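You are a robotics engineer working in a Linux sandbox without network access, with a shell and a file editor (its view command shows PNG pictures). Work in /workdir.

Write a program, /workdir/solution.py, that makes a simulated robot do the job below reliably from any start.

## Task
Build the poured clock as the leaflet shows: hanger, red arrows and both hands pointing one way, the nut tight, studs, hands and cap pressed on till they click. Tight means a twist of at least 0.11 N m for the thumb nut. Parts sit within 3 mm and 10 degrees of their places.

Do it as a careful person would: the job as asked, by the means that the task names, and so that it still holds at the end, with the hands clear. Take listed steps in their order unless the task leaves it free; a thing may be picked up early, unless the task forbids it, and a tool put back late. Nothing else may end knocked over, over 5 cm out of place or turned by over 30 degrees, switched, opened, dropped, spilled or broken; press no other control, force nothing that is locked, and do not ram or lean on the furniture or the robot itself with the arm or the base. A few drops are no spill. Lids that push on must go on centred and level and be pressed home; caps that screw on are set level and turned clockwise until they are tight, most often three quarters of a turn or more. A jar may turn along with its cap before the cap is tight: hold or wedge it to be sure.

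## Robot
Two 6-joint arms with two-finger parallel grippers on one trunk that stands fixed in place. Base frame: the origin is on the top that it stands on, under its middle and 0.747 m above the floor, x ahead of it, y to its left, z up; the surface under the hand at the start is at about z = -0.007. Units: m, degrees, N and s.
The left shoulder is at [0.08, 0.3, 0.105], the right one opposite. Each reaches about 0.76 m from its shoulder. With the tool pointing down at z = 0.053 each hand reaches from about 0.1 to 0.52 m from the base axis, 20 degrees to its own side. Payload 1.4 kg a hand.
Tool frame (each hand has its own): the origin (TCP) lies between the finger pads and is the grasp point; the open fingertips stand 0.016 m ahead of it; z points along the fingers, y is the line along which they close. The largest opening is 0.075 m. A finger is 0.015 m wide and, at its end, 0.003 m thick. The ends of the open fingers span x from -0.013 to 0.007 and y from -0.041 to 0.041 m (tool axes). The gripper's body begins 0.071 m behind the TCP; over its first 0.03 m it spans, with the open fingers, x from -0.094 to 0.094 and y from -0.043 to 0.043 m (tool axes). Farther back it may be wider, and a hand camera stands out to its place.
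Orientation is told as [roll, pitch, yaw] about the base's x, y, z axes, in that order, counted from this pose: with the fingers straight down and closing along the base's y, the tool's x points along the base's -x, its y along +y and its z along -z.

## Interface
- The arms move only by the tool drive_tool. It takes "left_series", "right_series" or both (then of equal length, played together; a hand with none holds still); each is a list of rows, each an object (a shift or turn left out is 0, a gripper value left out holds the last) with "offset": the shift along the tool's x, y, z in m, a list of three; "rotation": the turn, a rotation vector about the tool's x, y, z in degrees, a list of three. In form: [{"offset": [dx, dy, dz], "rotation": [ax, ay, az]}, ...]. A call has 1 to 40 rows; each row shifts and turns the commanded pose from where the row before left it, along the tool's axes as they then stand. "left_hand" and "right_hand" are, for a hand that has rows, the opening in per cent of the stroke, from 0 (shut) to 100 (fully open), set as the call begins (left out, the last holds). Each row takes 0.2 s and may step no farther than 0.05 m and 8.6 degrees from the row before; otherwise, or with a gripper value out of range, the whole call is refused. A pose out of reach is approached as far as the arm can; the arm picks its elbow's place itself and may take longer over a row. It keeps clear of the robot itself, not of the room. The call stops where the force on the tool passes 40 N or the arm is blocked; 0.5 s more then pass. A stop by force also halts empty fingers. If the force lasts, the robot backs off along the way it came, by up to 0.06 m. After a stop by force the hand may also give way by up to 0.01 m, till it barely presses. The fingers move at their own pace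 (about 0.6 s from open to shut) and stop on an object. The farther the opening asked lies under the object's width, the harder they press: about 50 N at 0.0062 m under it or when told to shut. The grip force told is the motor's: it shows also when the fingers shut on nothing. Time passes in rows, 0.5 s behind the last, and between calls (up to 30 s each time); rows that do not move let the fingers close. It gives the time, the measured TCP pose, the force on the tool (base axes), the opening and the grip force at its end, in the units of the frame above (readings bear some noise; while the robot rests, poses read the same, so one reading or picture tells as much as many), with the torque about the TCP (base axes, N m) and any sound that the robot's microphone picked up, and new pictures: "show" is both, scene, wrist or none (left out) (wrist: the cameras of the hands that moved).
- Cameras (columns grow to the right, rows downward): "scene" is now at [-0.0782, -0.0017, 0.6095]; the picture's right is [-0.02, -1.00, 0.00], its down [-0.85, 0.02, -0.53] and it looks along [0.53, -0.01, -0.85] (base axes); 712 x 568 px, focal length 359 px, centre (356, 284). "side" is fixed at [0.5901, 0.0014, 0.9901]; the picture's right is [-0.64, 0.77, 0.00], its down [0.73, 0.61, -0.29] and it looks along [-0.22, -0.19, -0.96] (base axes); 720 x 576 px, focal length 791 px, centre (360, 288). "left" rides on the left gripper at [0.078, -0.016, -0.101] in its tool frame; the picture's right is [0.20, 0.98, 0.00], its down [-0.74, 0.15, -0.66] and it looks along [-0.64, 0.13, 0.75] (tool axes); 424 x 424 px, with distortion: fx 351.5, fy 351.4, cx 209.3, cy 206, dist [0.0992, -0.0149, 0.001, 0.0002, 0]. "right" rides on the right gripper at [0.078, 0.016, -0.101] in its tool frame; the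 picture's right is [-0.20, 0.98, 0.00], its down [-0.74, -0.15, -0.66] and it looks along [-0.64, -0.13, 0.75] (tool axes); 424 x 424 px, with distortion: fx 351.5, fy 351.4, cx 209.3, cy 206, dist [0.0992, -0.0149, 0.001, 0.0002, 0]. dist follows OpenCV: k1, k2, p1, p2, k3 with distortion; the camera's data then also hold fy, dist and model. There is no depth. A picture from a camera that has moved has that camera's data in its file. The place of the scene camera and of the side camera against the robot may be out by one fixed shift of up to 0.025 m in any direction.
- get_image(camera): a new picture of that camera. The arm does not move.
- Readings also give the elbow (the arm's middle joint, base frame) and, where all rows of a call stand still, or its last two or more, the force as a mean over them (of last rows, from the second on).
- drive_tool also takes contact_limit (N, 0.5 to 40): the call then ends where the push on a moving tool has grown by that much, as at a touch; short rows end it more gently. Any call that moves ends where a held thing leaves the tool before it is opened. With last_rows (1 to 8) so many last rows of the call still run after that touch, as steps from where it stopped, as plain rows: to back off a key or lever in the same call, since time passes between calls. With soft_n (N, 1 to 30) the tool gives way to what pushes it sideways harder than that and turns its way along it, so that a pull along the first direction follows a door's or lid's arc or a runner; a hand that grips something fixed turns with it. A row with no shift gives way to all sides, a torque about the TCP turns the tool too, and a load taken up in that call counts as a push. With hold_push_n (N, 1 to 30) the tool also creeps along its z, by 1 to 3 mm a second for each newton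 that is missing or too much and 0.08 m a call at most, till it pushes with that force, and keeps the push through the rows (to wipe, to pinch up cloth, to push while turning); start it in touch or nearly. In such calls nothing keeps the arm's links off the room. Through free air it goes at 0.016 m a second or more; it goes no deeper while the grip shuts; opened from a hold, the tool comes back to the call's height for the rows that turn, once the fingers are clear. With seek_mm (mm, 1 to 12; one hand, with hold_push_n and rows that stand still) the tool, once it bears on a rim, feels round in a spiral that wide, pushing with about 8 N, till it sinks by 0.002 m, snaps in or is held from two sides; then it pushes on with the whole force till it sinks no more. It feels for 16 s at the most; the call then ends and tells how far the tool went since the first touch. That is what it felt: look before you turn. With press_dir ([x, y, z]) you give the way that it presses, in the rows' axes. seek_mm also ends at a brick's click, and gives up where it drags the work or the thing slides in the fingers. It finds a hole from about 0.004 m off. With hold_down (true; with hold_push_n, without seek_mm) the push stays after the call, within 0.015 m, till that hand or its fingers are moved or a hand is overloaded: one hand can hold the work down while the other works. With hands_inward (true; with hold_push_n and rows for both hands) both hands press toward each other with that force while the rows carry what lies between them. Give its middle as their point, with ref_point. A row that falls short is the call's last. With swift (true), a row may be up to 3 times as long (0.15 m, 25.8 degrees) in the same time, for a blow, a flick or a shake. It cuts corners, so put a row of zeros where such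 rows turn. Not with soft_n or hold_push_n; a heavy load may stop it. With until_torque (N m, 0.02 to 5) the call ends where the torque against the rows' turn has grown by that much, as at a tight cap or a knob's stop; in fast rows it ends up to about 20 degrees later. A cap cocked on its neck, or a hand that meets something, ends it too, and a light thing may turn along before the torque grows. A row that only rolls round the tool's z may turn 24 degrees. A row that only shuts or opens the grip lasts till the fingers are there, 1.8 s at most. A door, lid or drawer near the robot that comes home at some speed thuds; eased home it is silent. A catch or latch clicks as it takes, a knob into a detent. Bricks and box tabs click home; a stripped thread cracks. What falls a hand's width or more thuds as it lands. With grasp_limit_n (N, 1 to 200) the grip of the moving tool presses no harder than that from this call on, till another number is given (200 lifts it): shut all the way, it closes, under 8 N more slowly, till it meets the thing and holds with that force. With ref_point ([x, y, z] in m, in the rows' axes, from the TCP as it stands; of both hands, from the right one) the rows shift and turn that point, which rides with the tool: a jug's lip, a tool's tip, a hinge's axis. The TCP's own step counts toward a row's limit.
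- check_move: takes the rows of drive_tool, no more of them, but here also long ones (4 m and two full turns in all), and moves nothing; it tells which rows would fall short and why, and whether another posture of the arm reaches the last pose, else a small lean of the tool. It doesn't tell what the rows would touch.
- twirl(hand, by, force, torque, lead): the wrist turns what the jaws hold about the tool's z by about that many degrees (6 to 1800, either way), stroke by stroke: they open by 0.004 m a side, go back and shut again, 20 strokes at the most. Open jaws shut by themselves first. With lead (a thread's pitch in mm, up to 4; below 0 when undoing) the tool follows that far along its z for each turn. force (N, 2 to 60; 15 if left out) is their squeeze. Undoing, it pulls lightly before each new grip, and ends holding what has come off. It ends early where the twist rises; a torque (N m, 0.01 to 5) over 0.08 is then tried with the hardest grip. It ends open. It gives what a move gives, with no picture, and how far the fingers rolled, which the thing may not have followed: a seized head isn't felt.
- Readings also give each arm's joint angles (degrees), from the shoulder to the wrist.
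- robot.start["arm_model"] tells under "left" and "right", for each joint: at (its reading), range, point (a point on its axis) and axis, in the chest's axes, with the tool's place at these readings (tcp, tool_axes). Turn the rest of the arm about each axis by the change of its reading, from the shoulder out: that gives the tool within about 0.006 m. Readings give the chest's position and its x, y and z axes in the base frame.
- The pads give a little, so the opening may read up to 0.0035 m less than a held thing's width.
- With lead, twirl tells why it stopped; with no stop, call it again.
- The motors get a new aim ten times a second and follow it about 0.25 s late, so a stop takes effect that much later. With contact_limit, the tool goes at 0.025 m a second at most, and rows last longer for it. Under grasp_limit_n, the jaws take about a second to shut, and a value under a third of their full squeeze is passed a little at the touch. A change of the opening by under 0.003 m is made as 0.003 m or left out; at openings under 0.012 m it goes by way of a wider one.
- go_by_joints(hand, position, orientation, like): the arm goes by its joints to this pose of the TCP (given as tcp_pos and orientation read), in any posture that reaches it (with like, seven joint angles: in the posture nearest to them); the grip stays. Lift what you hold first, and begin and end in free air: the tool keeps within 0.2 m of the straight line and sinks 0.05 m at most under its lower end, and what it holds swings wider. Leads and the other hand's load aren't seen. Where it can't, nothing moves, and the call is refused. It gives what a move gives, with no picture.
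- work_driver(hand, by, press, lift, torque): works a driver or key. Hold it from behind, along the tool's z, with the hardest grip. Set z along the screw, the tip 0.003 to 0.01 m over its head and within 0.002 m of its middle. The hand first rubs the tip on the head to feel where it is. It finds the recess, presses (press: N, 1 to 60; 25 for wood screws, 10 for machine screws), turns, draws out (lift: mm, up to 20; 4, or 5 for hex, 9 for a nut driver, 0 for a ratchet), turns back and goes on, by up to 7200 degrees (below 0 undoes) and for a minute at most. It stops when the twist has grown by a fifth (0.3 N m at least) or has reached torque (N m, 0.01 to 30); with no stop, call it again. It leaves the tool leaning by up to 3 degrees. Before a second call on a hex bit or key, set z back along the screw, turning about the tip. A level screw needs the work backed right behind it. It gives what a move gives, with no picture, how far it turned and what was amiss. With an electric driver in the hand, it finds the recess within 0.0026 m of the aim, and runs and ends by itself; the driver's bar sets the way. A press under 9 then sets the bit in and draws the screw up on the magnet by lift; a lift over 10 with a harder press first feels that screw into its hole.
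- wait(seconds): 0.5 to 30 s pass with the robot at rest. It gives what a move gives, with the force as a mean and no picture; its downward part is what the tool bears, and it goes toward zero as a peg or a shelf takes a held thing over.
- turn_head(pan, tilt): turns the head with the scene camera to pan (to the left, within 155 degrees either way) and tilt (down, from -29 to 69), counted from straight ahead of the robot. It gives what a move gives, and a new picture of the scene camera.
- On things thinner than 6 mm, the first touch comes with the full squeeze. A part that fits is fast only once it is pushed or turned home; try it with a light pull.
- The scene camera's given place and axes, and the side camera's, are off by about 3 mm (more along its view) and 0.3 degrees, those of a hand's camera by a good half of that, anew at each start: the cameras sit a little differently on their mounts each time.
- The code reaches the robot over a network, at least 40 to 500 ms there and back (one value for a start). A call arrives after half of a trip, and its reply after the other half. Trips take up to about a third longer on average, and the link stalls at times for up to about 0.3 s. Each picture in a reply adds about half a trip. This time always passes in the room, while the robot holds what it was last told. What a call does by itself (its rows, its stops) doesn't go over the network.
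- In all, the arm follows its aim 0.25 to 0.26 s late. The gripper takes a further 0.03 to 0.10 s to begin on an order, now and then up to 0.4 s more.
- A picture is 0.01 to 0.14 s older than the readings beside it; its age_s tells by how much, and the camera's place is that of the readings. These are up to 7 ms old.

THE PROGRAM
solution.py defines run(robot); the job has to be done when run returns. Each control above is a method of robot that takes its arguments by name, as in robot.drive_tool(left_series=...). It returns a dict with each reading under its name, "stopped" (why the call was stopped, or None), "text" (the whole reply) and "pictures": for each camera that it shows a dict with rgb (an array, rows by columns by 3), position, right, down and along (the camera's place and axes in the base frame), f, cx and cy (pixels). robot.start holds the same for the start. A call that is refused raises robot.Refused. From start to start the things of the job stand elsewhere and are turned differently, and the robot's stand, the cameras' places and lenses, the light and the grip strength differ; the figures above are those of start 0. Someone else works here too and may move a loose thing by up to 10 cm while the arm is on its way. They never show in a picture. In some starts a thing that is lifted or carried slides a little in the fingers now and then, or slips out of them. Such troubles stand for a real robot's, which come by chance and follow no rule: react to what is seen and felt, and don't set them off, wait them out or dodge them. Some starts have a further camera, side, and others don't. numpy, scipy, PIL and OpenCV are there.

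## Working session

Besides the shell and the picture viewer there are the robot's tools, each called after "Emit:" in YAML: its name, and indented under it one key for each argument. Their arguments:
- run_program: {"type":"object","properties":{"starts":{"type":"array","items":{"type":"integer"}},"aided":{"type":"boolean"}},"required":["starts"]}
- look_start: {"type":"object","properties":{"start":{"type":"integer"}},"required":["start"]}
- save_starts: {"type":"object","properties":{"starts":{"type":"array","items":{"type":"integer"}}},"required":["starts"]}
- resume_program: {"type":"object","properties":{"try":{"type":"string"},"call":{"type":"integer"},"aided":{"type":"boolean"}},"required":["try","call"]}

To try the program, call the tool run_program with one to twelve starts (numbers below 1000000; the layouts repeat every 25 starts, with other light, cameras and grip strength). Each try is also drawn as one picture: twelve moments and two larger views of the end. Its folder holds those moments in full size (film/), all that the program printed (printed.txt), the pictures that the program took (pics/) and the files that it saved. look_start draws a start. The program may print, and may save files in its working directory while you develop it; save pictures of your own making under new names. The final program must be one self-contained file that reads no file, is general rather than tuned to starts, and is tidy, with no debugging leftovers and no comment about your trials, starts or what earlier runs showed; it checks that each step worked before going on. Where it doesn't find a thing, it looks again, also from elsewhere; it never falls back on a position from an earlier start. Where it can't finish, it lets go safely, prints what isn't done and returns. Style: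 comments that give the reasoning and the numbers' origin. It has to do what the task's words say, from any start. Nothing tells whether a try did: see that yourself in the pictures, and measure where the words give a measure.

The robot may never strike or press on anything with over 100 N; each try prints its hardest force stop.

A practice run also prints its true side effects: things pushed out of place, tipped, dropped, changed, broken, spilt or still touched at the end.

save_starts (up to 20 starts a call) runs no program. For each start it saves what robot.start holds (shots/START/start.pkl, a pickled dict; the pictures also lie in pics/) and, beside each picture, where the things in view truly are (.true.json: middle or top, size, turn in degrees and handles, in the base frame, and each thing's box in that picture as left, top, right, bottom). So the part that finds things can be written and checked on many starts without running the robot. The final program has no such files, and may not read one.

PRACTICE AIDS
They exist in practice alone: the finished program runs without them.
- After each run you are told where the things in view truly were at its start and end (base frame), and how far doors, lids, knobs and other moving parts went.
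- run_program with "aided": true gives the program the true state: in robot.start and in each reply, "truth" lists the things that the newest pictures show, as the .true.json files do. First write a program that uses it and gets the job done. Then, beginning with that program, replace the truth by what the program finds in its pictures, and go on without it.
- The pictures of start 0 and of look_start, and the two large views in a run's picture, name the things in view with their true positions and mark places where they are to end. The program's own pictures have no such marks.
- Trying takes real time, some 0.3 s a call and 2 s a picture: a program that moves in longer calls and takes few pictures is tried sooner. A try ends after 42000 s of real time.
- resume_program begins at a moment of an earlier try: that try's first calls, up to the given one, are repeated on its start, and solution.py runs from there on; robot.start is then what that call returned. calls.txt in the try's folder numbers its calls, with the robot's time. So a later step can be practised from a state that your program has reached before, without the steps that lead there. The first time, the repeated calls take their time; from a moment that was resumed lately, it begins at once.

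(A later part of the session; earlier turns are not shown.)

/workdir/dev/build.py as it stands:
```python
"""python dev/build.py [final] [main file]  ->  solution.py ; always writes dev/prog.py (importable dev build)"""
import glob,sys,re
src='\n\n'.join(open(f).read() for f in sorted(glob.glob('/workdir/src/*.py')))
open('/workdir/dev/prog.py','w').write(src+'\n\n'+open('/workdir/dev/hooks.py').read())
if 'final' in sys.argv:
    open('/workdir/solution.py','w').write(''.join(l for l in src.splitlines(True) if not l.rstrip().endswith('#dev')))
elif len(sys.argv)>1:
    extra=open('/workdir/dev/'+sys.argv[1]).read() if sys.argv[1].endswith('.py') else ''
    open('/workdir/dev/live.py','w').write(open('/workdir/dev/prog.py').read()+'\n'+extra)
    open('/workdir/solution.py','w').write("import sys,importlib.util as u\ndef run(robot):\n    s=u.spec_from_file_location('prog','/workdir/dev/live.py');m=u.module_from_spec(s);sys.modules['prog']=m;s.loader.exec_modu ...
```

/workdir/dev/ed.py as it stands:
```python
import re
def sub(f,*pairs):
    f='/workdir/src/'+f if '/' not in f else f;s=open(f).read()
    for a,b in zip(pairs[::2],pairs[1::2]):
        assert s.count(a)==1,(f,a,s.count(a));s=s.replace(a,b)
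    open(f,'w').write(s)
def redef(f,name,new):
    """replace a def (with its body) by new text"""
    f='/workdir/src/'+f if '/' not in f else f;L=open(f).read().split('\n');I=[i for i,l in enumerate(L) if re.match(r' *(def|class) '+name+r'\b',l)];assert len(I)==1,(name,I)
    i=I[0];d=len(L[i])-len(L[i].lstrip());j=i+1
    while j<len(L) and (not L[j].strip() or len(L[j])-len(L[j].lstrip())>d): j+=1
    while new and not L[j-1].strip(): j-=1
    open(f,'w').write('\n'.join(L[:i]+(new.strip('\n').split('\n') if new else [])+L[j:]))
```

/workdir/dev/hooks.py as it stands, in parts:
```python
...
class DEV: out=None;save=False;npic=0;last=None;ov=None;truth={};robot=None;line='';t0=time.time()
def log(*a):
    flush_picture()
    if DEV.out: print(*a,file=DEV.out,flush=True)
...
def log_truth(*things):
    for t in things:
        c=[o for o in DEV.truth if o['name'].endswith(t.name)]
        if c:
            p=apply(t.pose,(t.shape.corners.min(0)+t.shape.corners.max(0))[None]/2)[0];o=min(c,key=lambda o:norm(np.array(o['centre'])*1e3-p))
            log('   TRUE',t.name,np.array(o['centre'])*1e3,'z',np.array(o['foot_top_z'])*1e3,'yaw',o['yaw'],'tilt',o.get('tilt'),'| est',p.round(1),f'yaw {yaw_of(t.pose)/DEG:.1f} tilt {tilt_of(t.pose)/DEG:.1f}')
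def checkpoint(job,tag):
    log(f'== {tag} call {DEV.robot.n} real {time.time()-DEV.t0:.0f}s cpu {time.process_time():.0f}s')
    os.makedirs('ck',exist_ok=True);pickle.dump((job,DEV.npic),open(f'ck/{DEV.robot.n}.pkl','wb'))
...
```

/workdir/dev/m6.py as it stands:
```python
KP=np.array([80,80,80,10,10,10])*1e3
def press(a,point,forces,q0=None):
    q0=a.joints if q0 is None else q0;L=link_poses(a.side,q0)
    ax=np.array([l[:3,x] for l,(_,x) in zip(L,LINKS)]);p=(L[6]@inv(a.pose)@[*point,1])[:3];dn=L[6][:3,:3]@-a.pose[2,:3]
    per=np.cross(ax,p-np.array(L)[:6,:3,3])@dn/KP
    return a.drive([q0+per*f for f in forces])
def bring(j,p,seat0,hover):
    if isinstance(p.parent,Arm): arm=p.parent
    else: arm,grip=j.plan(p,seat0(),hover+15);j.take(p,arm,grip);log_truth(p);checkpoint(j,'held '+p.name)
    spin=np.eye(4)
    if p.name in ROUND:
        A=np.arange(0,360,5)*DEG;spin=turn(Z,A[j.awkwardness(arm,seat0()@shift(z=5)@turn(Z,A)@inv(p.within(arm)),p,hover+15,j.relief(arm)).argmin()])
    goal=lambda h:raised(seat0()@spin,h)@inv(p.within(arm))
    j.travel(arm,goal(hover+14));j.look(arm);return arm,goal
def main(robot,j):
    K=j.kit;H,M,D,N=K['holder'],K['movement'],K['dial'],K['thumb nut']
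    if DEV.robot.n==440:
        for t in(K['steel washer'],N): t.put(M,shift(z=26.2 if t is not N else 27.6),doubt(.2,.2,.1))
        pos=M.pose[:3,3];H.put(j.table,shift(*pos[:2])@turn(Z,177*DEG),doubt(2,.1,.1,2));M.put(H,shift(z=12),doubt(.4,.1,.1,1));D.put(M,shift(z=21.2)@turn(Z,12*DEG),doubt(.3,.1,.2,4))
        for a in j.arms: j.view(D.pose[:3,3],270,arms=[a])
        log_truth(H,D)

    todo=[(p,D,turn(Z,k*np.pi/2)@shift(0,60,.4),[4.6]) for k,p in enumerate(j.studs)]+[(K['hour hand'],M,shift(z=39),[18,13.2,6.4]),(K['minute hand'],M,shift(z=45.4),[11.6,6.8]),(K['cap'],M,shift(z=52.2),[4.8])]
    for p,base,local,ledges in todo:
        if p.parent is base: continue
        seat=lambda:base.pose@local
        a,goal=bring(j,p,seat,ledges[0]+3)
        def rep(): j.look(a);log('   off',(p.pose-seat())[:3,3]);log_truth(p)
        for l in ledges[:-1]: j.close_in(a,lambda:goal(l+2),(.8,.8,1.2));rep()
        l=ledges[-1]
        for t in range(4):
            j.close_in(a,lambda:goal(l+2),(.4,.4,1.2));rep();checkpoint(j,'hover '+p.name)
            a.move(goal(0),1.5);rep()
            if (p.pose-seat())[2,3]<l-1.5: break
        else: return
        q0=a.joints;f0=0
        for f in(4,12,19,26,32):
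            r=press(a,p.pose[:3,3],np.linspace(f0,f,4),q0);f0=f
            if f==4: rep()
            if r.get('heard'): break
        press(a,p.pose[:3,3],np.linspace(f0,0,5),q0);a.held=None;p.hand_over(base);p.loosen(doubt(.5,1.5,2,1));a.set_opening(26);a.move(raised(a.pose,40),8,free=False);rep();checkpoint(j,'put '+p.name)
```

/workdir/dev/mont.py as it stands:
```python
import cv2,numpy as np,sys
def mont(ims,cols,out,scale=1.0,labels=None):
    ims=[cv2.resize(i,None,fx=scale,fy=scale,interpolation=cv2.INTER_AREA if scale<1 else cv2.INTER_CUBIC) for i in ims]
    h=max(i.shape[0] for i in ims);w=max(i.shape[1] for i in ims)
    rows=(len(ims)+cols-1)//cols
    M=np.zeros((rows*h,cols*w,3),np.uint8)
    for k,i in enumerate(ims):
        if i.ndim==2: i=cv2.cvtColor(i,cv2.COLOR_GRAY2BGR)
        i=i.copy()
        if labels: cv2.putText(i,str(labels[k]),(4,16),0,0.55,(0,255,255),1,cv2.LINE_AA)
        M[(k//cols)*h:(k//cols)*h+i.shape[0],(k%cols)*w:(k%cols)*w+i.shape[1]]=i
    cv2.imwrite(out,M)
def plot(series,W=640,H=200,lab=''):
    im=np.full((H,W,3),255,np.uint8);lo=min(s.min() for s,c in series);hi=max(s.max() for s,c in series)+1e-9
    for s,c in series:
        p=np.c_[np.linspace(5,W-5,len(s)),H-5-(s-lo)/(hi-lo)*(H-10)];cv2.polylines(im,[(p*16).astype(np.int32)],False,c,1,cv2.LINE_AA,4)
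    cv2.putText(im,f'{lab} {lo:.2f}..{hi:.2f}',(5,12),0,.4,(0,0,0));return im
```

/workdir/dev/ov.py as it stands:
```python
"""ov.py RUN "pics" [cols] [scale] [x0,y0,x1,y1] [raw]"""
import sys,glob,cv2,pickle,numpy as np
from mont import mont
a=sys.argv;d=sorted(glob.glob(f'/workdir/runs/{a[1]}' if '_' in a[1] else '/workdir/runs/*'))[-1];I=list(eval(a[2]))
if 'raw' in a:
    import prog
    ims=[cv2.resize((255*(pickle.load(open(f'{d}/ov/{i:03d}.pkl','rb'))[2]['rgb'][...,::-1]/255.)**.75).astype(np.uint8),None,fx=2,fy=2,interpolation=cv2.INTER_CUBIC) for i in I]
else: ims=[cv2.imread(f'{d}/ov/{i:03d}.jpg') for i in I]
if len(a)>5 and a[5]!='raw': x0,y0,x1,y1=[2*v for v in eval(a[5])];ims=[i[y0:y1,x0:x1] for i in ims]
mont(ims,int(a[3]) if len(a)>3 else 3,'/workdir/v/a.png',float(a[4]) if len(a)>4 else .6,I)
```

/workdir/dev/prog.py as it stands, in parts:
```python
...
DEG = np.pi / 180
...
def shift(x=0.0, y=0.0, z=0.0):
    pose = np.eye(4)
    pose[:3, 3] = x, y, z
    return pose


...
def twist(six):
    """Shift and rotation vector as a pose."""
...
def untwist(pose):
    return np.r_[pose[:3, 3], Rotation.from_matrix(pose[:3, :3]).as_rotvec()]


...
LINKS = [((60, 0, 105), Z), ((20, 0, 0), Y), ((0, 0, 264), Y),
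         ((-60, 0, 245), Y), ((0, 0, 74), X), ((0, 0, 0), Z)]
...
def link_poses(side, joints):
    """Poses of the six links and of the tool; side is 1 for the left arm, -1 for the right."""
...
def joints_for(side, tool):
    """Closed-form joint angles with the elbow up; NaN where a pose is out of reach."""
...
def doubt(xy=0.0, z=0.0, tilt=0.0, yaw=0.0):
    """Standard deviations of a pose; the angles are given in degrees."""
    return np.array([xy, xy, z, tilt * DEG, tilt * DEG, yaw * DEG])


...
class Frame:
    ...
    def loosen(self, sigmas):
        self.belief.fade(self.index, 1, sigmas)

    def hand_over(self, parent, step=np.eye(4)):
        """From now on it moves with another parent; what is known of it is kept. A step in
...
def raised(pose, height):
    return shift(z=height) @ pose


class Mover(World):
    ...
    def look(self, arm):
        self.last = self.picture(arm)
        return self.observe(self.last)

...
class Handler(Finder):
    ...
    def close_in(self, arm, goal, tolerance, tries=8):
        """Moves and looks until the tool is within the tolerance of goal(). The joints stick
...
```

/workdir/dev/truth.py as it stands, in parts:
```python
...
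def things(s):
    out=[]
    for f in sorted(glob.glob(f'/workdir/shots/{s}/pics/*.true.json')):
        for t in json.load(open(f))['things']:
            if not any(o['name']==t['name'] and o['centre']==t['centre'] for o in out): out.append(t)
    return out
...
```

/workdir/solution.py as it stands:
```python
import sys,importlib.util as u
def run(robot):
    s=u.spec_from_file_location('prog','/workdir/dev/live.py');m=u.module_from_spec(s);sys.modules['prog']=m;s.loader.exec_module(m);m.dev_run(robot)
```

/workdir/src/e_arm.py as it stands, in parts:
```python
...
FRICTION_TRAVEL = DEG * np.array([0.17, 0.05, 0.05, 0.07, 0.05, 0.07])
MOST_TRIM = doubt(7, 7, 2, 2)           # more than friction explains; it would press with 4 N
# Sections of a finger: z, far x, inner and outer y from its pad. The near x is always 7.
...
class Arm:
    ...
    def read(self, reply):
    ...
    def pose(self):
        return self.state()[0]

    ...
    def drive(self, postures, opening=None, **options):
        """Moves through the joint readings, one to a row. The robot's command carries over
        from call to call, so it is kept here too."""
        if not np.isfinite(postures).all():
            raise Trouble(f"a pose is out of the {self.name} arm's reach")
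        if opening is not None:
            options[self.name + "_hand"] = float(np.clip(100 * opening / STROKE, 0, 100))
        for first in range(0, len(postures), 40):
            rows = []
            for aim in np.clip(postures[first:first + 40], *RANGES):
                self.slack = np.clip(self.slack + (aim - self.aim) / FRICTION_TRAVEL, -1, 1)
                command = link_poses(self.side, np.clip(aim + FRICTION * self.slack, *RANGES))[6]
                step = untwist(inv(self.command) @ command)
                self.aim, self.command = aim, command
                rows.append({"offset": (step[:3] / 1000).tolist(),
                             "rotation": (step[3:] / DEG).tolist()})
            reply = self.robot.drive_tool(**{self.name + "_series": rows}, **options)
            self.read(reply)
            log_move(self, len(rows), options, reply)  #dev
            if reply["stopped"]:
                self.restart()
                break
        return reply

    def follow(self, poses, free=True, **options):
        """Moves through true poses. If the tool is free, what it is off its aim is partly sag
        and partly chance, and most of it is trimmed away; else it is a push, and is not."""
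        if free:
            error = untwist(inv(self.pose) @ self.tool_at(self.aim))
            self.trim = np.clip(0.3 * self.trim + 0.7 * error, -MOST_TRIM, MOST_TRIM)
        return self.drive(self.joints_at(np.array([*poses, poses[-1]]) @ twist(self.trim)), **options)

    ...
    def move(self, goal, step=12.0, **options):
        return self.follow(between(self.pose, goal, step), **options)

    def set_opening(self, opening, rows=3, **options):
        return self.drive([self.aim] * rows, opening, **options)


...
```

```bash
cd /workdir/dev; export OMP_NUM_THREADS=1; PYTHONPATH=. python - <<'E'
from ed import *
sub('e_arm.py','''                step = untwist(inv(self.command) @ command)
                self.aim, self.command = aim, command
''','''                step = ROW_GRAIN * np.round(untwist(inv(self.command) @ command) / ROW_GRAIN)
                self.aim, self.command = aim, self.command @ twist(step)
''','''MOST_TRIM =''','''ROW_GRAIN = doubt(0.1, 0.1, 0.01, 0.01)     # finer parts of a row get lost on the way
MOST_TRIM =''','np.clip(0.3 * self.trim + 0.7 * error, -MOST_TRIM, MOST_TRIM)','np.clip(0.7 * self.trim + 0.3 * error, -MOST_TRIM, MOST_TRIM)')
s=open('m6.py').read();s=s[:s.index('def main')]+'''
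def give(a,point):
    L=link_poses(a.side,a.joints);ax=np.array([l[:3,x] for l,(_,x) in zip(L,LINKS)]);p=(L[6]@inv(a.pose)@[*point,1])[:3]
    return np.cross(ax,p-np.array(L)[:6,:3,3])@L[6][:3,:3]@a.pose[:3,:3].T/KP[:,None]
def main(robot,j):
    K=j.kit;H,M,D,N=K['holder'],K['movement'],K['dial'],K['thumb nut']
    if DEV.robot.n==693: a=j.arms[1];a.command=link_poses(-1,joints_for(-1,a.command)-DEG*np.array([.35,0,-1.3,.9,.2,-.5]))[6];a.trim=a.trim*0
    for p,base,local,ledges in [(K['minute hand'],M,shift(z=45.4),[11.6,6.8]),(K['cap'],M,shift(z=52.2),[4.8])]:
        if p.parent is base: continue
        seat=lambda:base.pose@local
        a,goal=bring(j,p,seat,ledges[0]+3);off=lambda:(p.pose-seat())[:3,3];l=ledges[-1]
        j.close_in(a,lambda:goal(ledges[0]+5),(1,1,2.5));checkpoint(j,'hover '+p.name);bias=np.zeros(3)
        for t in range(30):
            h=max(off()[2],l);r=a.follow([shift(*bias)@goal(z) for z in(h+5,h+5,*np.arange(h+3,l-5,-2))],False);o1=off();j.look(a);o2=off();bias-=.3*o2*[1,1,0];o3=''
            if o2[2]>l-1.5 and not r.get('heard'):
                G=give(a,p.pose[:3,3]);u=-o2*[1,1,0];u/=norm(u);v=np.array([-u[1],u[0],0]);q=a.aim
                r=a.drive([q+G@f*(1.2 if t%2 else .7) for f in(u*.5,u,u,0*u,-u,-u,v,v,-v,-v,0*u)]);j.look(a);o3=off()
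            log('S',t,o1,o2,o3,np.round(r[a.name+'_ft_force']),r.get('heard',''))
            if r.get('heard') or t>11 and off()[2]<l-1.5: break
        log_truth(p);q0=a.joints;f0=0
        for f in(4,12,19,26,32):
            if r.get('heard'): break
            r=press(a,p.pose[:3,3],np.linspace(f0,f,4),q0);f0=f
        press(a,p.pose[:3,3],np.linspace(f0,0,5),q0);a.held=None;p.hand_over(base);p.loosen(doubt(.5,1.5,2,1));a.set_opening(26);a.move(raised(a.pose,40),8,free=False);j.look(a);log('   off',off());log_truth(p);checkpoint(j,'put '+p.name)
'''
open('m8.py','w').write(s)
E
echo "025_start7 693" > resume.txt; python build.py m8.py
```

```text
(no output)
```

Emit:
resume_program:
  try: "025_start7"
  call: 693
  aided: true

```text
start 7: the program ran to its end; ended at 1270 s after 194 calls; force stops 0; side effects: none; picture: runs/028_start7/film.png
truly, at the start (base frame, m): clock holder middle [0.336, 0.043, 0.012], turned 177.0 degrees; clock movement middle [0.144, 0.11, 0.024], turned -157.0 degrees; steel hanger middle [0.378, -0.145, 0.014], turned -87.0 degrees; rubber washer middle [0.24, -0.152, 0.015], turned -177.0 degrees; poured dial middle [0.278, 0.254, 0.033], turned -174.0 degrees; steel washer middle [0.242, -0.202, 0.015], turned -177.0 degrees; thumb nut middle [0.245, -0.252, 0.018], turned -177.0 degrees; hour stud middle [0.177, -0.104, 0.003], turned -33.0 degrees; hour stud middle [0.191, -0.219, 0.003], turned 3.0 degrees; hour stud middle [0.474, -0.099, 0.003], turned -26.0 degrees; hour stud middle [0.248, -0.332, 0.003], turned -30.0 degrees; hour hand middle [0.399, -0.209, 0.017], turned 93.0 degrees; minute hand middle [0.388, -0.259, 0.017], turned 93.0 degrees; red cap middle [0.144, -0.146, 0.002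], turned -157.0 degrees; parts board middle [0.328, -0.208, 0.008], turned -87.0 degrees; leaflet middle [0.612, 0.135, 0.128], turned -92.0 degrees
truly, at the end (base frame, m): clock holder middle [0.336, 0.043, 0.012], turned 177.0 degrees; clock movement middle [0.336, 0.055, 0.036], turned 177.0 degrees; poured dial middle [0.336, 0.056, 0.031], turned -171.0 degrees; thumb nut middle [0.336, 0.055, 0.039], turned 165.0 degrees; hour stud middle [0.277, 0.046, 0.036], turned -10.0 degrees; hour stud middle [0.327, 0.115, 0.036], turned 71.0 degrees; hour stud middle [0.396, 0.066, 0.036], turned -9.0 degrees; hour stud middle [0.346, -0.003, 0.036], turned 29.0 degrees; hour hand middle [0.344, 0.042, 0.05], turned -148.0 degrees; minute hand middle [0.335, 0.025, 0.056], turned 179.0 degrees; red cap middle [0.336, 0.055, 0.066], turned -150.0 degrees; wooden puck middle [0.278, 0.254, 0.013], turned 146.0 degrees; leaflet middle [0.612, 0.135, 0.128], turned -92.0 degrees; parts board middle [0.327, -0.208, 0.008], turned -87.0 degrees
```

```bash
cd /workdir; dev/S 028 | grep '^S\|off\|==\|heard\|plan\|in hand\|Trouble\|Error' | cut -c1-150
```

```text
== hover minute hand call 703 real 12s cpu 2s
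S 0 [0.96 -0.35 5.4 ] [0.22 -0.48 5.64] [-0.15 -0.99 5.3 ] [-2 -3 -1] 
S 1 [0.79 0.07 5.8 ] [0.03 -0.23 5.75] [-0.54 -0.86 5.7 ] [-4 -5 -2] 
S 2 [0.59 1.16 10.96] [0.64 0.74 10.89] [0.81 0.84 11 ] [-0 -1 2] 
S 3 [-0.83 -0.83 5.82] [-0.91 -1.12 5.68] [0.69 -0.63 5.58] [-1 -3 1] 
S 4 [-0.14 -0.23 6 ] [-0.45 -0.22 5.67] [0.54 -0.8 5.71] [-1 -1 -0] 
S 5 [1.02 0 6.29] [0.86 -0.43 6.09] [-0.73 -1.86 5.55] [-3 -4 -1] 
S 6 [0.13 -0.55 5.17] [0.07 -1.04 5.02] [1 1 1] 
S 7 [-1.04 0.05 5.93] [-0.68 -0.62 5.81] [0.55 -0.29 5.86] [0 0 1] 
S 8 [0.27 0.06 6.14] [0.5 -0.16 6.32] [0.47 -0.16 5.83] [-1 0 -0] 
S 9 [-0.33 0.08 5.67] [0.2 -0.61 5.5 ] [1.16 -0.46 5.76] [2 0 2] 
S 10 [0.92 0.29 8.39] [0.39 -0.21 7.64] [0.08 -0.42 5.76] [-2 -2 -0] 
S 11 [0.32 1.04 11.1 ] [0.45 -0.02 10.63] [0.13 -0.09 5.79] [2 2 1] 
S 12 [0.98 1.11 11.1 ] [0.79 0.54 10.9 ] [2.91 2.82 11.25] [2 2 5] 
S 13 [1.07 -0.62 6.15] [0.16 -0.54 5.59] [1.21 -0.53 5.83] [-0 -0 1] 
S 14 [0.15 0.19 6.19] [0.2 -0.54 5.62] [-0.46 -1.17 5.35] [2 3 2] 
S 15 [-0.07 -0.15 6.41] [-0.24 -0.41 6.51] [0.13 -0.67 5.35] [-1 -2 0] 
S 16 [-0.24 1.4 10.71] [-0.44 1.52 10.86] [1.08 3.2 11.23] [-2 -1 0] 
S 17 [-0.28 2 10.88] [0.17 1.3 10.93] [0.25 1.39 10.99] [-3 -3 0] 
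S 18 [0.22 1.14 10.89] [0.17 0.52 10.91] [0.67 1.21 10.98] [-4 -3 0] 
S 19 [-0.22 0.04 6.93] [-0.31 -0.45 6.84] [0.19 -0.4 5.65] [1 -0 1] 
S 20 [-0.19 -0.82 5.79] [-0.42 -1.1 5.36] [-0.47 -1.23 5.44] [-2 -4 -1] 
S 21 [-0.84 0.11 5.97] [-0.61 -0.61 5.68] [0.58 -0.34 6 ] [-1 -1 1] 
S 22 [0.05 -0.64 7.63] [-0.15 -0.79 7.39] [-0.84 -1.29 5.54] [-3 -3 -1] 
S 23 [-0.59 2.19 11.52] [0.85 0.72 10.91] [4.78 5.59 6.8 ] [-0 0 0] 
S 24 [1.96 1.13 11.2 ] [2.18 1.72 11.01] [3.26 2.4 11.16] [-2 -1 0] 
S 25 [0.98 0.29 10.87] [1.42 0.15 10.87] [3.6 1.68 11.11] [2 3 4] 
S 26 [0.32 -0.03 5.74] [1.11 -0.78 5.75] [-0.68 -1.54 5.4 ] [-2 -2 -1] 
S 27 [0.46 0.56 10.87] [0.18 0.42 10.8 ] [3.29 4.95 11.42] [2 3 4] 
S 28 [-0.67 -0.46 6.07] [-0.64 -0.84 5.55] [0.35 -0.97 5.24] [-3 -4 -2] minute hand [335 26 61] z [55 66] yaw 179 tilt 4 
 c820 r 4r lag [-17.7 -23.9 -54.3] F [0 -0 18] op 13.8 {'heard': 'snap'}
 c823 r 6r lag [1.4 1.4 0.1] F [-2 -2 -1] op 25.8 off [-0.05 -0.95 3.35] minute hand [335 25 55] z [49 62] yaw 179 tilt 5 
== put minute hand call 824 real 383s cpu 20s
plan cap 0 8 22 1.5577259793078388 [134 312] [19 18]
 in hand [0.08 0.32 -0 0.34 0.19 -0.17] cap [142 -146 27] z [21 33] yaw -157 
== held cap call 834 real 395s cpu 21s
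== hover cap call 840 real 402s cpu 22s
S 0 [0.25 -1.18 1.98] [0.6 -0.63 2.44] [0 -1 1] 
S 1 [0.53 0.3 2.97] [0.2 -0.24 3.36] [3.1 -0.44 3.67] [-1 2 1] 
S 2 [-0.01 0.47 3.2 ] [-0.2 0.05 3.53] [0.46 -0.45 3.26] [0 -0 1] 
S 3 [0.53 1.08 3.2 ] [0.15 1.19 3.55] [0.76 -0.79 2.81] [1 -2 -0] 
S 4 [-0.17 0.06 3.67] [-0.36 0.19 3.8 ] [0.5 -0.27 2.27] [-2 2 -2] 
S 5 [0.38 0.49 3.15] [-0.13 0.32 3.63] [0.81 -0.53 2.05] [-2 3 -1] 
S 6 [1.06 -0.25 0.84] [0.88 -0.32 0.95] [0 -0 0] 
S 7 [0.3 -0.52 0.92] [0.63 -0.17 0.79] [3 -3 1] 
S 8 [0.84 0.18 1.86] [0.54 -0.2 2.07] [0 0 -0] 
S 9 [0.74 -0.12 3.54] [0.99 0.35 3.67] [0.36 -0.7 2.37] [1 -1 0] 
S 10 [-0.34 -1.02 2.98] [0.21 -0.71 3.04] [0 -1 0] 
S 11 [0.17 -0.61 1.78] [0.21 -0.68 1.88] [1 0 0] 
S 12 [-0.92 -0.15 3.76] [-0.85 -0.05 3.86] [0.44 -0.28 0.86] [1 1 0] cap [336 55 68] z [61 74] yaw -150 tilt 2 
 c883 l 4r lag [-11.9 7.8 -40.8] F [2 -1 18] op 11 {'heard': 'snap, snap'}
 c886 l 6r lag [0.3 -0.7 -0.4] F [-0 0 -1] op 26 off [0.24 -0.13 -0.18] cap [336 55 66] z [60 72] yaw -150 
== put cap call 887 real 552s cpu 29s
```

Emit:
save_starts:
  starts: [40,41,42,43,44,45,46,47,48,49,50,57,59,67,82,109,117,1007,1009,1017]

```text
shots/40: start.pkl, pics/000_scene.true.json, pics/000_right.true.json, pics/000_left.true.json, pics/000_side.true.json
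shots/41: start.pkl, pics/000_scene.true.json, pics/000_right.true.json, pics/000_left.true.json, pics/000_side.true.json
shots/42: start.pkl, pics/000_scene.true.json, pics/000_right.true.json, pics/000_left.true.json, pics/000_side.true.json
shots/43: start.pkl, pics/000_scene.true.json, pics/000_right.true.json, pics/000_left.true.json, pics/000_side.true.json
shots/44: start.pkl, pics/000_scene.true.json, pics/000_right.true.json, pics/000_left.true.json, pics/000_side.true.json
shots/45: start.pkl, pics/000_scene.true.json, pics/000_right.true.json, pics/000_left.true.json, pics/000_side.true.json
shots/46: start.pkl, pics/000_scene.true.json, pics/000_right.true.json, pics/000_left.true.json, pics/000_side.true.json
shots/47: start.pkl, pics/000_scene.true.json, pics/000_right.true.json, pics/000_left.true.json, pics/000_side.true.json
shots/48: start.pkl, pics/000_scene.true.json, pics/000_right.true.json, pics/000_left.true.json, pics/000_side.true.json
shots/49: start.pkl, pics/000_scene.true.json, pics/000_right.true.json, pics/000_left.true.json, pics/000_side.true.json
shots/50: start.pkl, pics/000_scene.true.json, pics/000_right.true.json, pics/000_left.true.json, pics/000_side.true.json
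shots/57: start.pkl, pics/000_scene.true.json, pics/000_right.true.json, pics/000_left.true.json, pics/000_side.true.json
shots/59: start.pkl, pics/000_scene.true.json, pics/000_right.true.json, pics/000_left.true.json, pics/000_side.true.json
shots/67: start.pkl, pics/000_scene.true.json, pics/000_right.true.json, pics/000_left.true.json, pics/000_side.true.json
shots/82: start.pkl, pics/000_scene.true.json, pics/000_right.true.json, pics/000_left.true.json, pics/000_side.true.json
shots/109: start.pkl, pics/000_scene.true.json, pics/000_right.true.json, pics/000_left.true.json, pics/000_side.true.json
shots/117: start.pkl, pics/000_scene.true.json, pics/000_right.true.json, pics/000_left.true.json, pics/000_side.true.json
shots/1007: start.pkl, pics/000_scene.true.json, pics/000_right.true.json, pics/000_left.true.json, pics/000_side.true.json
shots/1009: start.pkl, pics/000_scene.true.json, pics/000_right.true.json, pics/000_left.true.json, pics/000_side.true.json
shots/1017: start.pkl, pics/000_scene.true.json, pics/000_right.true.json, pics/000_left.true.json, pics/000_side.true.json
```

```bash
cd /workdir/dev; export OMP_NUM_THREADS=1; grep -A1 -B1 ' p[0-9]*:' ../runs/028*/log.txt | grep ' p[0-9]*:' | cut -c1-130 | sed -n '1p;5,7p;64,66p'; python ov.py 028_start7 "[308,312,313,371,372]" 3 0.95 60,40,360,310
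```

```text
   p311:  dial(166 0.81 0.8 m2.6) minu(108 0.67 0.8 m1.3) puck!(61 0.62 0.9 m1.0) hour!(52 0.38 0.2 m0.8) hold!(46 0.41 0.7 m1.9) 
   p315:  dial(165 0.84 0.8 m1.2) minu(112 0.68 0.9 m0.7) puck!(58 0.64 0.9 m0.7) hour!(58 0.24 0.2 m0.4) hold!(42 0.48 0.5 m0.8) 
   p316:  dial(169 0.89 0.9 m1.3) minu(112 0.74 0.8 m0.7) puck!(57 0.61 0.9 m1.7) hour!(46 0.52 0.2 m0.6) thum!(47 0.66 0.6 m0.6) 
   p317:  dial(173 0.79 0.9 m2.4) minu(113 0.74 0.9 m0.7) puck(56 0.70 0.9 m1.2) hour!(46 0.43 0.2 m0.6) thum(46 0.83 0.6 m0.6) st
   p374:  boar(211 0.95 0.8 m1.6) cap(39 0.97 1.0 m0.7)
   p375:  boar(132 0.98 0.8 m1.4) cap(42 0.71 1.0 m1.4)
   p376:  boar(117 0.99 0.8 m0.9) cap(42 0.81 1.0 m0.9)[ WARN:0@0.010] global loadsave.cpp:275 findDecoder imread_('/workdir/runs/028_start7/ov/308.jpg'): can't open/read file: check file path/integrity
Traceback (most recent call last):
  File "/workdir/dev/ov.py", line 9, in <module>
    if len(a)>5 and a[5]!='raw': x0,y0,x1,y1=[2*v for v in eval(a[5])];ims=[i[y0:y1,x0:x1] for i in ims]
                                                                            ~^^^^^^^^^^^^^
TypeError: 'NoneType' object is not subscriptable
```

View /workdir/v/a.png

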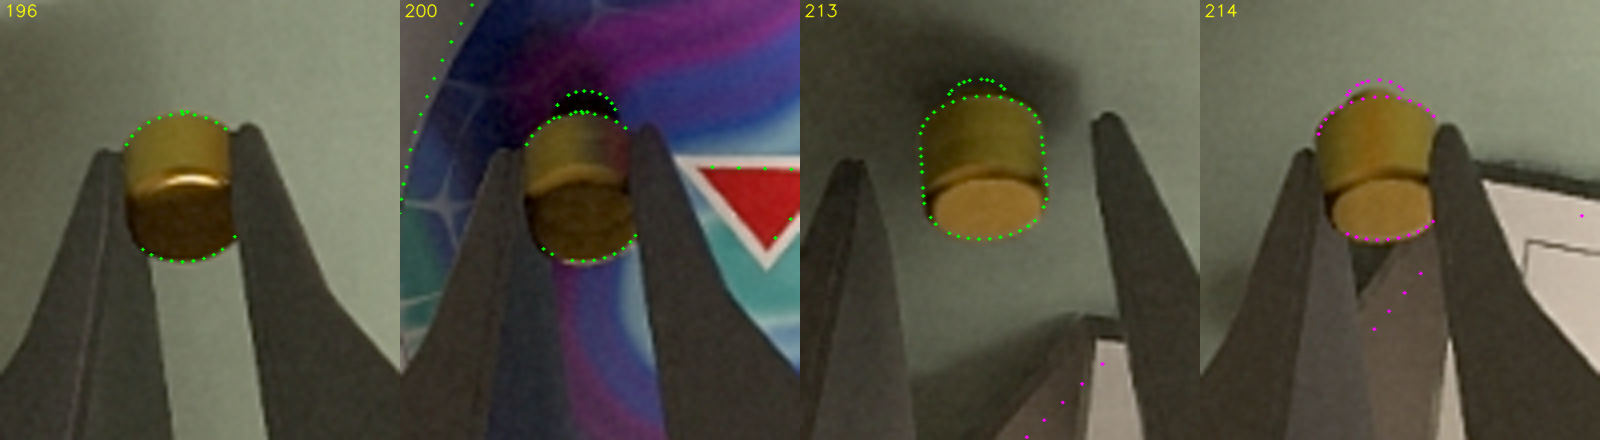

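```bash
cd /workdir/dev; export OMP_NUM_THREADS=1; ./L '025*' 'c676' 'held minute' 170 | grep -v miss; python ov.py 028_start7 "[311,314,372]" 3 0.7 0,0,424,345
```

```text
 c676 r 4r at [332.2 56.3 64.5] lag [-3 -3.5 -14.1] F [1 1 8] op 12.8 
 p304: dial(162 0.90 0.9 m1.3) hour(85 0.76 0.1 m0.4) puck(57 0.67 0.5 m0.7) stud(46 0.98 1.0 m0.2) stud!(45 0.47 1.0 m3.9) thum(43 0.79 0.8 m0.7) stud(21 1.00 1.0 m0.4) 
 off [0.21 -0.24 1.36]
 TRUE hour hand [336 39 50] z [47 54] yaw 178.0 tilt 1 | est [330.4 40 52.7] yaw 176.7 tilt 0.6
 c678 r 4r at [330.9 56.5 62.2] lag [-7.7 -11.9 -36.1] F [1 3 15] op 12.8 {'heard': 'snap'}
 c679 r 5r at [330.8 57 64.7] lag [-0.2 1.1 5.4] F [-0 2 1] op 12.8 
 c680 r 3r at [330.5 56.7 64.2] lag [0.2 1.3 5.9] F [1 2 0] op 25.8 
 c681 r 6r at [329.8 57.8 103.9] lag [-1.9 2.9 4.5] F [-2 -2 -0] op 25.8 
 p305: dial(170 0.91 0.9 m1.6) hour(98 0.97 0.1 m1.1) puck(72 0.65 0.9 m0.6) thum(50 0.82 0.9 m0.8) hold!(29 0.24 0.8 m0.4) stud(17 1.00 1.0 m1.0)
 off [-0.15 -0.19 0.5 ]
 TRUE hour hand [336 39 50] z [47 53] yaw 178.0 tilt 0 | est [330.3 40.1 51.9] yaw 177.8 tilt 0.3
== put hour hand call 682 real 283s cpu 24s
plan minute hand 1 9 7 0.32326004263344504 [0 63] [92 54]
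 c683 r 11r at [410.2 -260.3 56.3] lag [2.7 1.4 6.2] F [2 0 -0] op 37.8 
 p306: minu(114 0.97 1.0 m0.3) boar(97 0.90 0.9 m1.9)
 c685 r 3r at [411.1 -258.8 41.2] lag [2.9 3.9 2.5] F [0 0 1] op 25.8 
 p307: minu(125 0.98 1.0 m1.1) boar(99 0.84 0.8 m1.8)
 c687 r 2r at [411.8 -257.7 30.1] lag [3.4 4.1 3.5] F [1 -0 -0] op 25.8 
 p308: minu(134 0.97 1.0 m1.0) boar(101 0.81 0.8 m1.3)
 c689 r 2r at [412.8 -256.7 30.8] lag [4.4 3.9 6 ] F [1 -0 0] op 25.8 
 p309: minu(130 0.97 1.0 m0.2) boar(102 0.83 0.8 m1.6)
 c691 r 3r at [412.8 -257 31 ] lag [4.4 4.3 6.1] F [-1 0 0] op 13.8 
 c692 r 7r at [412.4 -256.6 56.7] lag [5 4.2 10.7] F [-1 -1 -0] op 13.8 
 p310: minu(110 0.97 0.9 m0.6) boar(91 0.88 0.9 m0.9)
 in hand [-0.16 -0.09 0.83 -0.06 -0.28 0.36]
 TRUE minute hand [387 -259 43] z [40 46] yaw 94.0 tilt 0 | est [381.8 -258.6 45.1] yaw 93.3 tilt 0.7
== held minute hand call 693 real 293s cpu 25s
```

View /workdir/v/a.png

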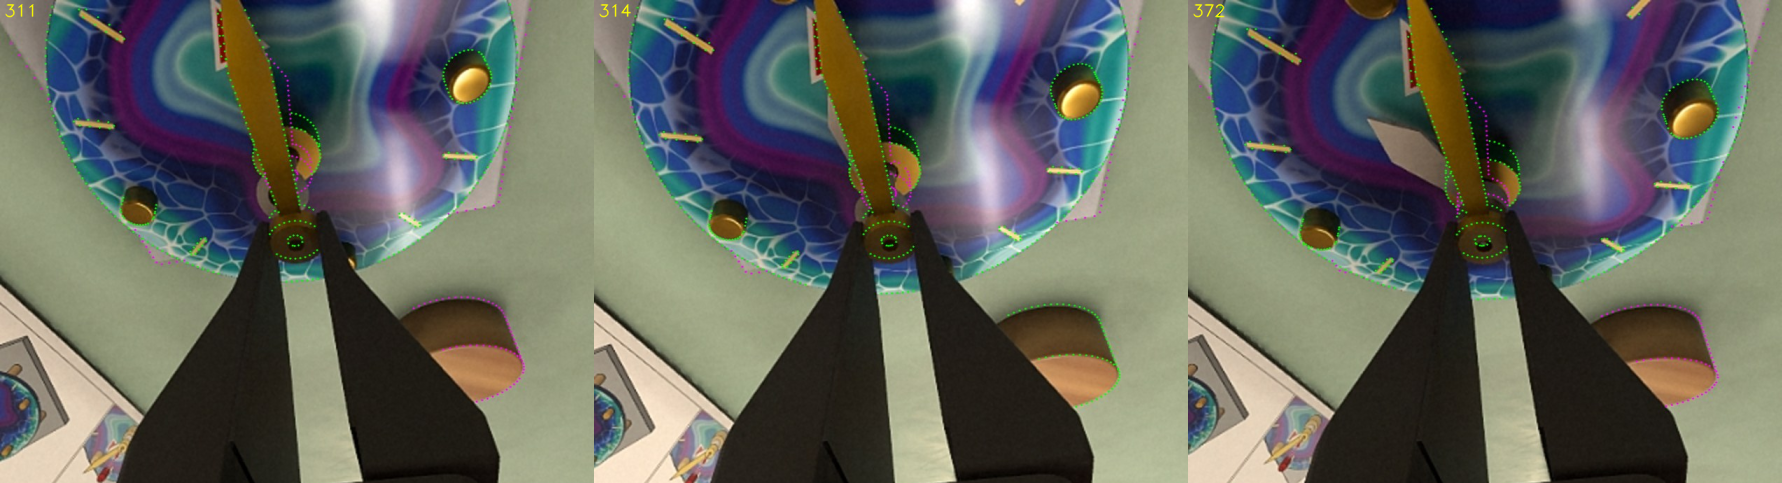

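```bash
cd /workdir/dev; export OMP_NUM_THREADS=1; cat truth.py; python - <<'E'
import os,numpy as np
from truth import things
S=sorted(int(s) for s in os.listdir('../shots'));L={}
for s in S:
    T=things(s);h=[t for t in T if 'holder' in t['name']][0]
    far=max(min(np.hypot(t['centre'][0]-.06,t['centre'][1]-y) for y in(.3,-.3)) for t in T if t['name'] not in('leaflet',))
    L.setdefault(s%25 if s else -1,[]).append(f"{s}:({h['centre'][0]*100:.0f},{h['centre'][1]*100:.0f},{h['yaw']:.0f}) far {far*100:.0f} tip{sum(t.get('tilt',0)>20 for t in T if 'stud' in t['name'] or 'cap' in t['name'])}")
for k in sorted(L): print(' | '.join(L[k]))
E
```

```text
import json,glob,pickle,numpy as np
def things(s):
    out=[]
    for f in sorted(glob.glob(f'/workdir/shots/{s}/pics/*.true.json')):
        for t in json.load(open(f))['things']:
            if not any(o['name']==t['name'] and o['centre']==t['centre'] for o in out): out.append(t)
    return out
def start(s): return pickle.load(open(f'/workdir/shots/{s}/start.pkl','rb'))
0:(37,1,-53) far 60 tip0
25:(36,10,-98) far 38 tip0 | 50:(37,1,-53) far 60 tip0
1:(33,13,-28) far 47 tip1 | 26:(33,13,-28) far 47 tip1
2:(43,16,-171) far 53 tip0 | 27:(43,16,-171) far 53 tip0
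3:(32,-21,-42) far 63 tip0 | 28:(32,-21,-42) far 63 tip0
4:(55,-20,-141) far 68 tip0 | 29:(55,-20,-141) far 68 tip0
5:(34,5,71) far 38 tip1 | 30:(34,5,71) far 38 tip1
6:(37,-22,-104) far 47 tip0 | 31:(37,-22,-104) far 47 tip0
7:(34,4,177) far 46 tip0 | 32:(38,9,177) far 53 tip0 | 57:(38,9,177) far 53 tip0 | 82:(38,9,177) far 53 tip0 | 1007:(28,9,177) far 34 tip0
8:(40,9,176) far 47 tip0 | 33:(40,9,176) far 47 tip0
9:(40,15,-81) far 77 tip0 | 34:(40,15,-81) far 77 tip0 | 59:(40,15,-81) far 77 tip0 | 109:(40,15,-81) far 77 tip0 | 1009:(40,15,-81) far 77 tip0
10:(39,5,110) far 41 tip0 | 35:(39,5,110) far 41 tip0
11:(38,17,-8) far 46 tip0 | 36:(34,12,-8) far 39 tip0
12:(39,1,80) far 45 tip1 | 37:(39,1,80) far 45 tip1
13:(32,4,77) far 45 tip0 | 38:(43,-27,122) far 69 tip0
14:(27,11,23) far 49 tip0 | 39:(37,12,23) far 58 tip0
15:(46,-18,-131) far 71 tip0 | 40:(46,-18,-131) far 71 tip0
16:(39,13,-84) far 55 tip0 | 41:(29,12,-84) far 47 tip0
17:(50,11,-77) far 78 tip0 | 42:(43,-20,-122) far 68 tip0 | 67:(50,11,-77) far 86 tip0 | 117:(43,-20,-122) far 68 tip0 | 1017:(50,11,-77) far 86 tip0
18:(44,10,10) far 43 tip0 | 43:(44,10,10) far 43 tip0
19:(32,9,91) far 43 tip0 | 44:(32,9,91) far 43 tip0
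20:(50,-22,-40) far 70 tip0 | 45:(44,5,-85) far 52 tip0
21:(26,14,117) far 46 tip0 | 46:(26,14,117) far 46 tip0
22:(42,-22,-53) far 64 tip1 | 47:(42,-22,-53) far 64 tip1
23:(20,9,126) far 41 tip0 | 48:(20,9,126) far 41 tip0
24:(33,7,-89) far 48 tip0 | 49:(33,7,-89) far 48 tip0
```

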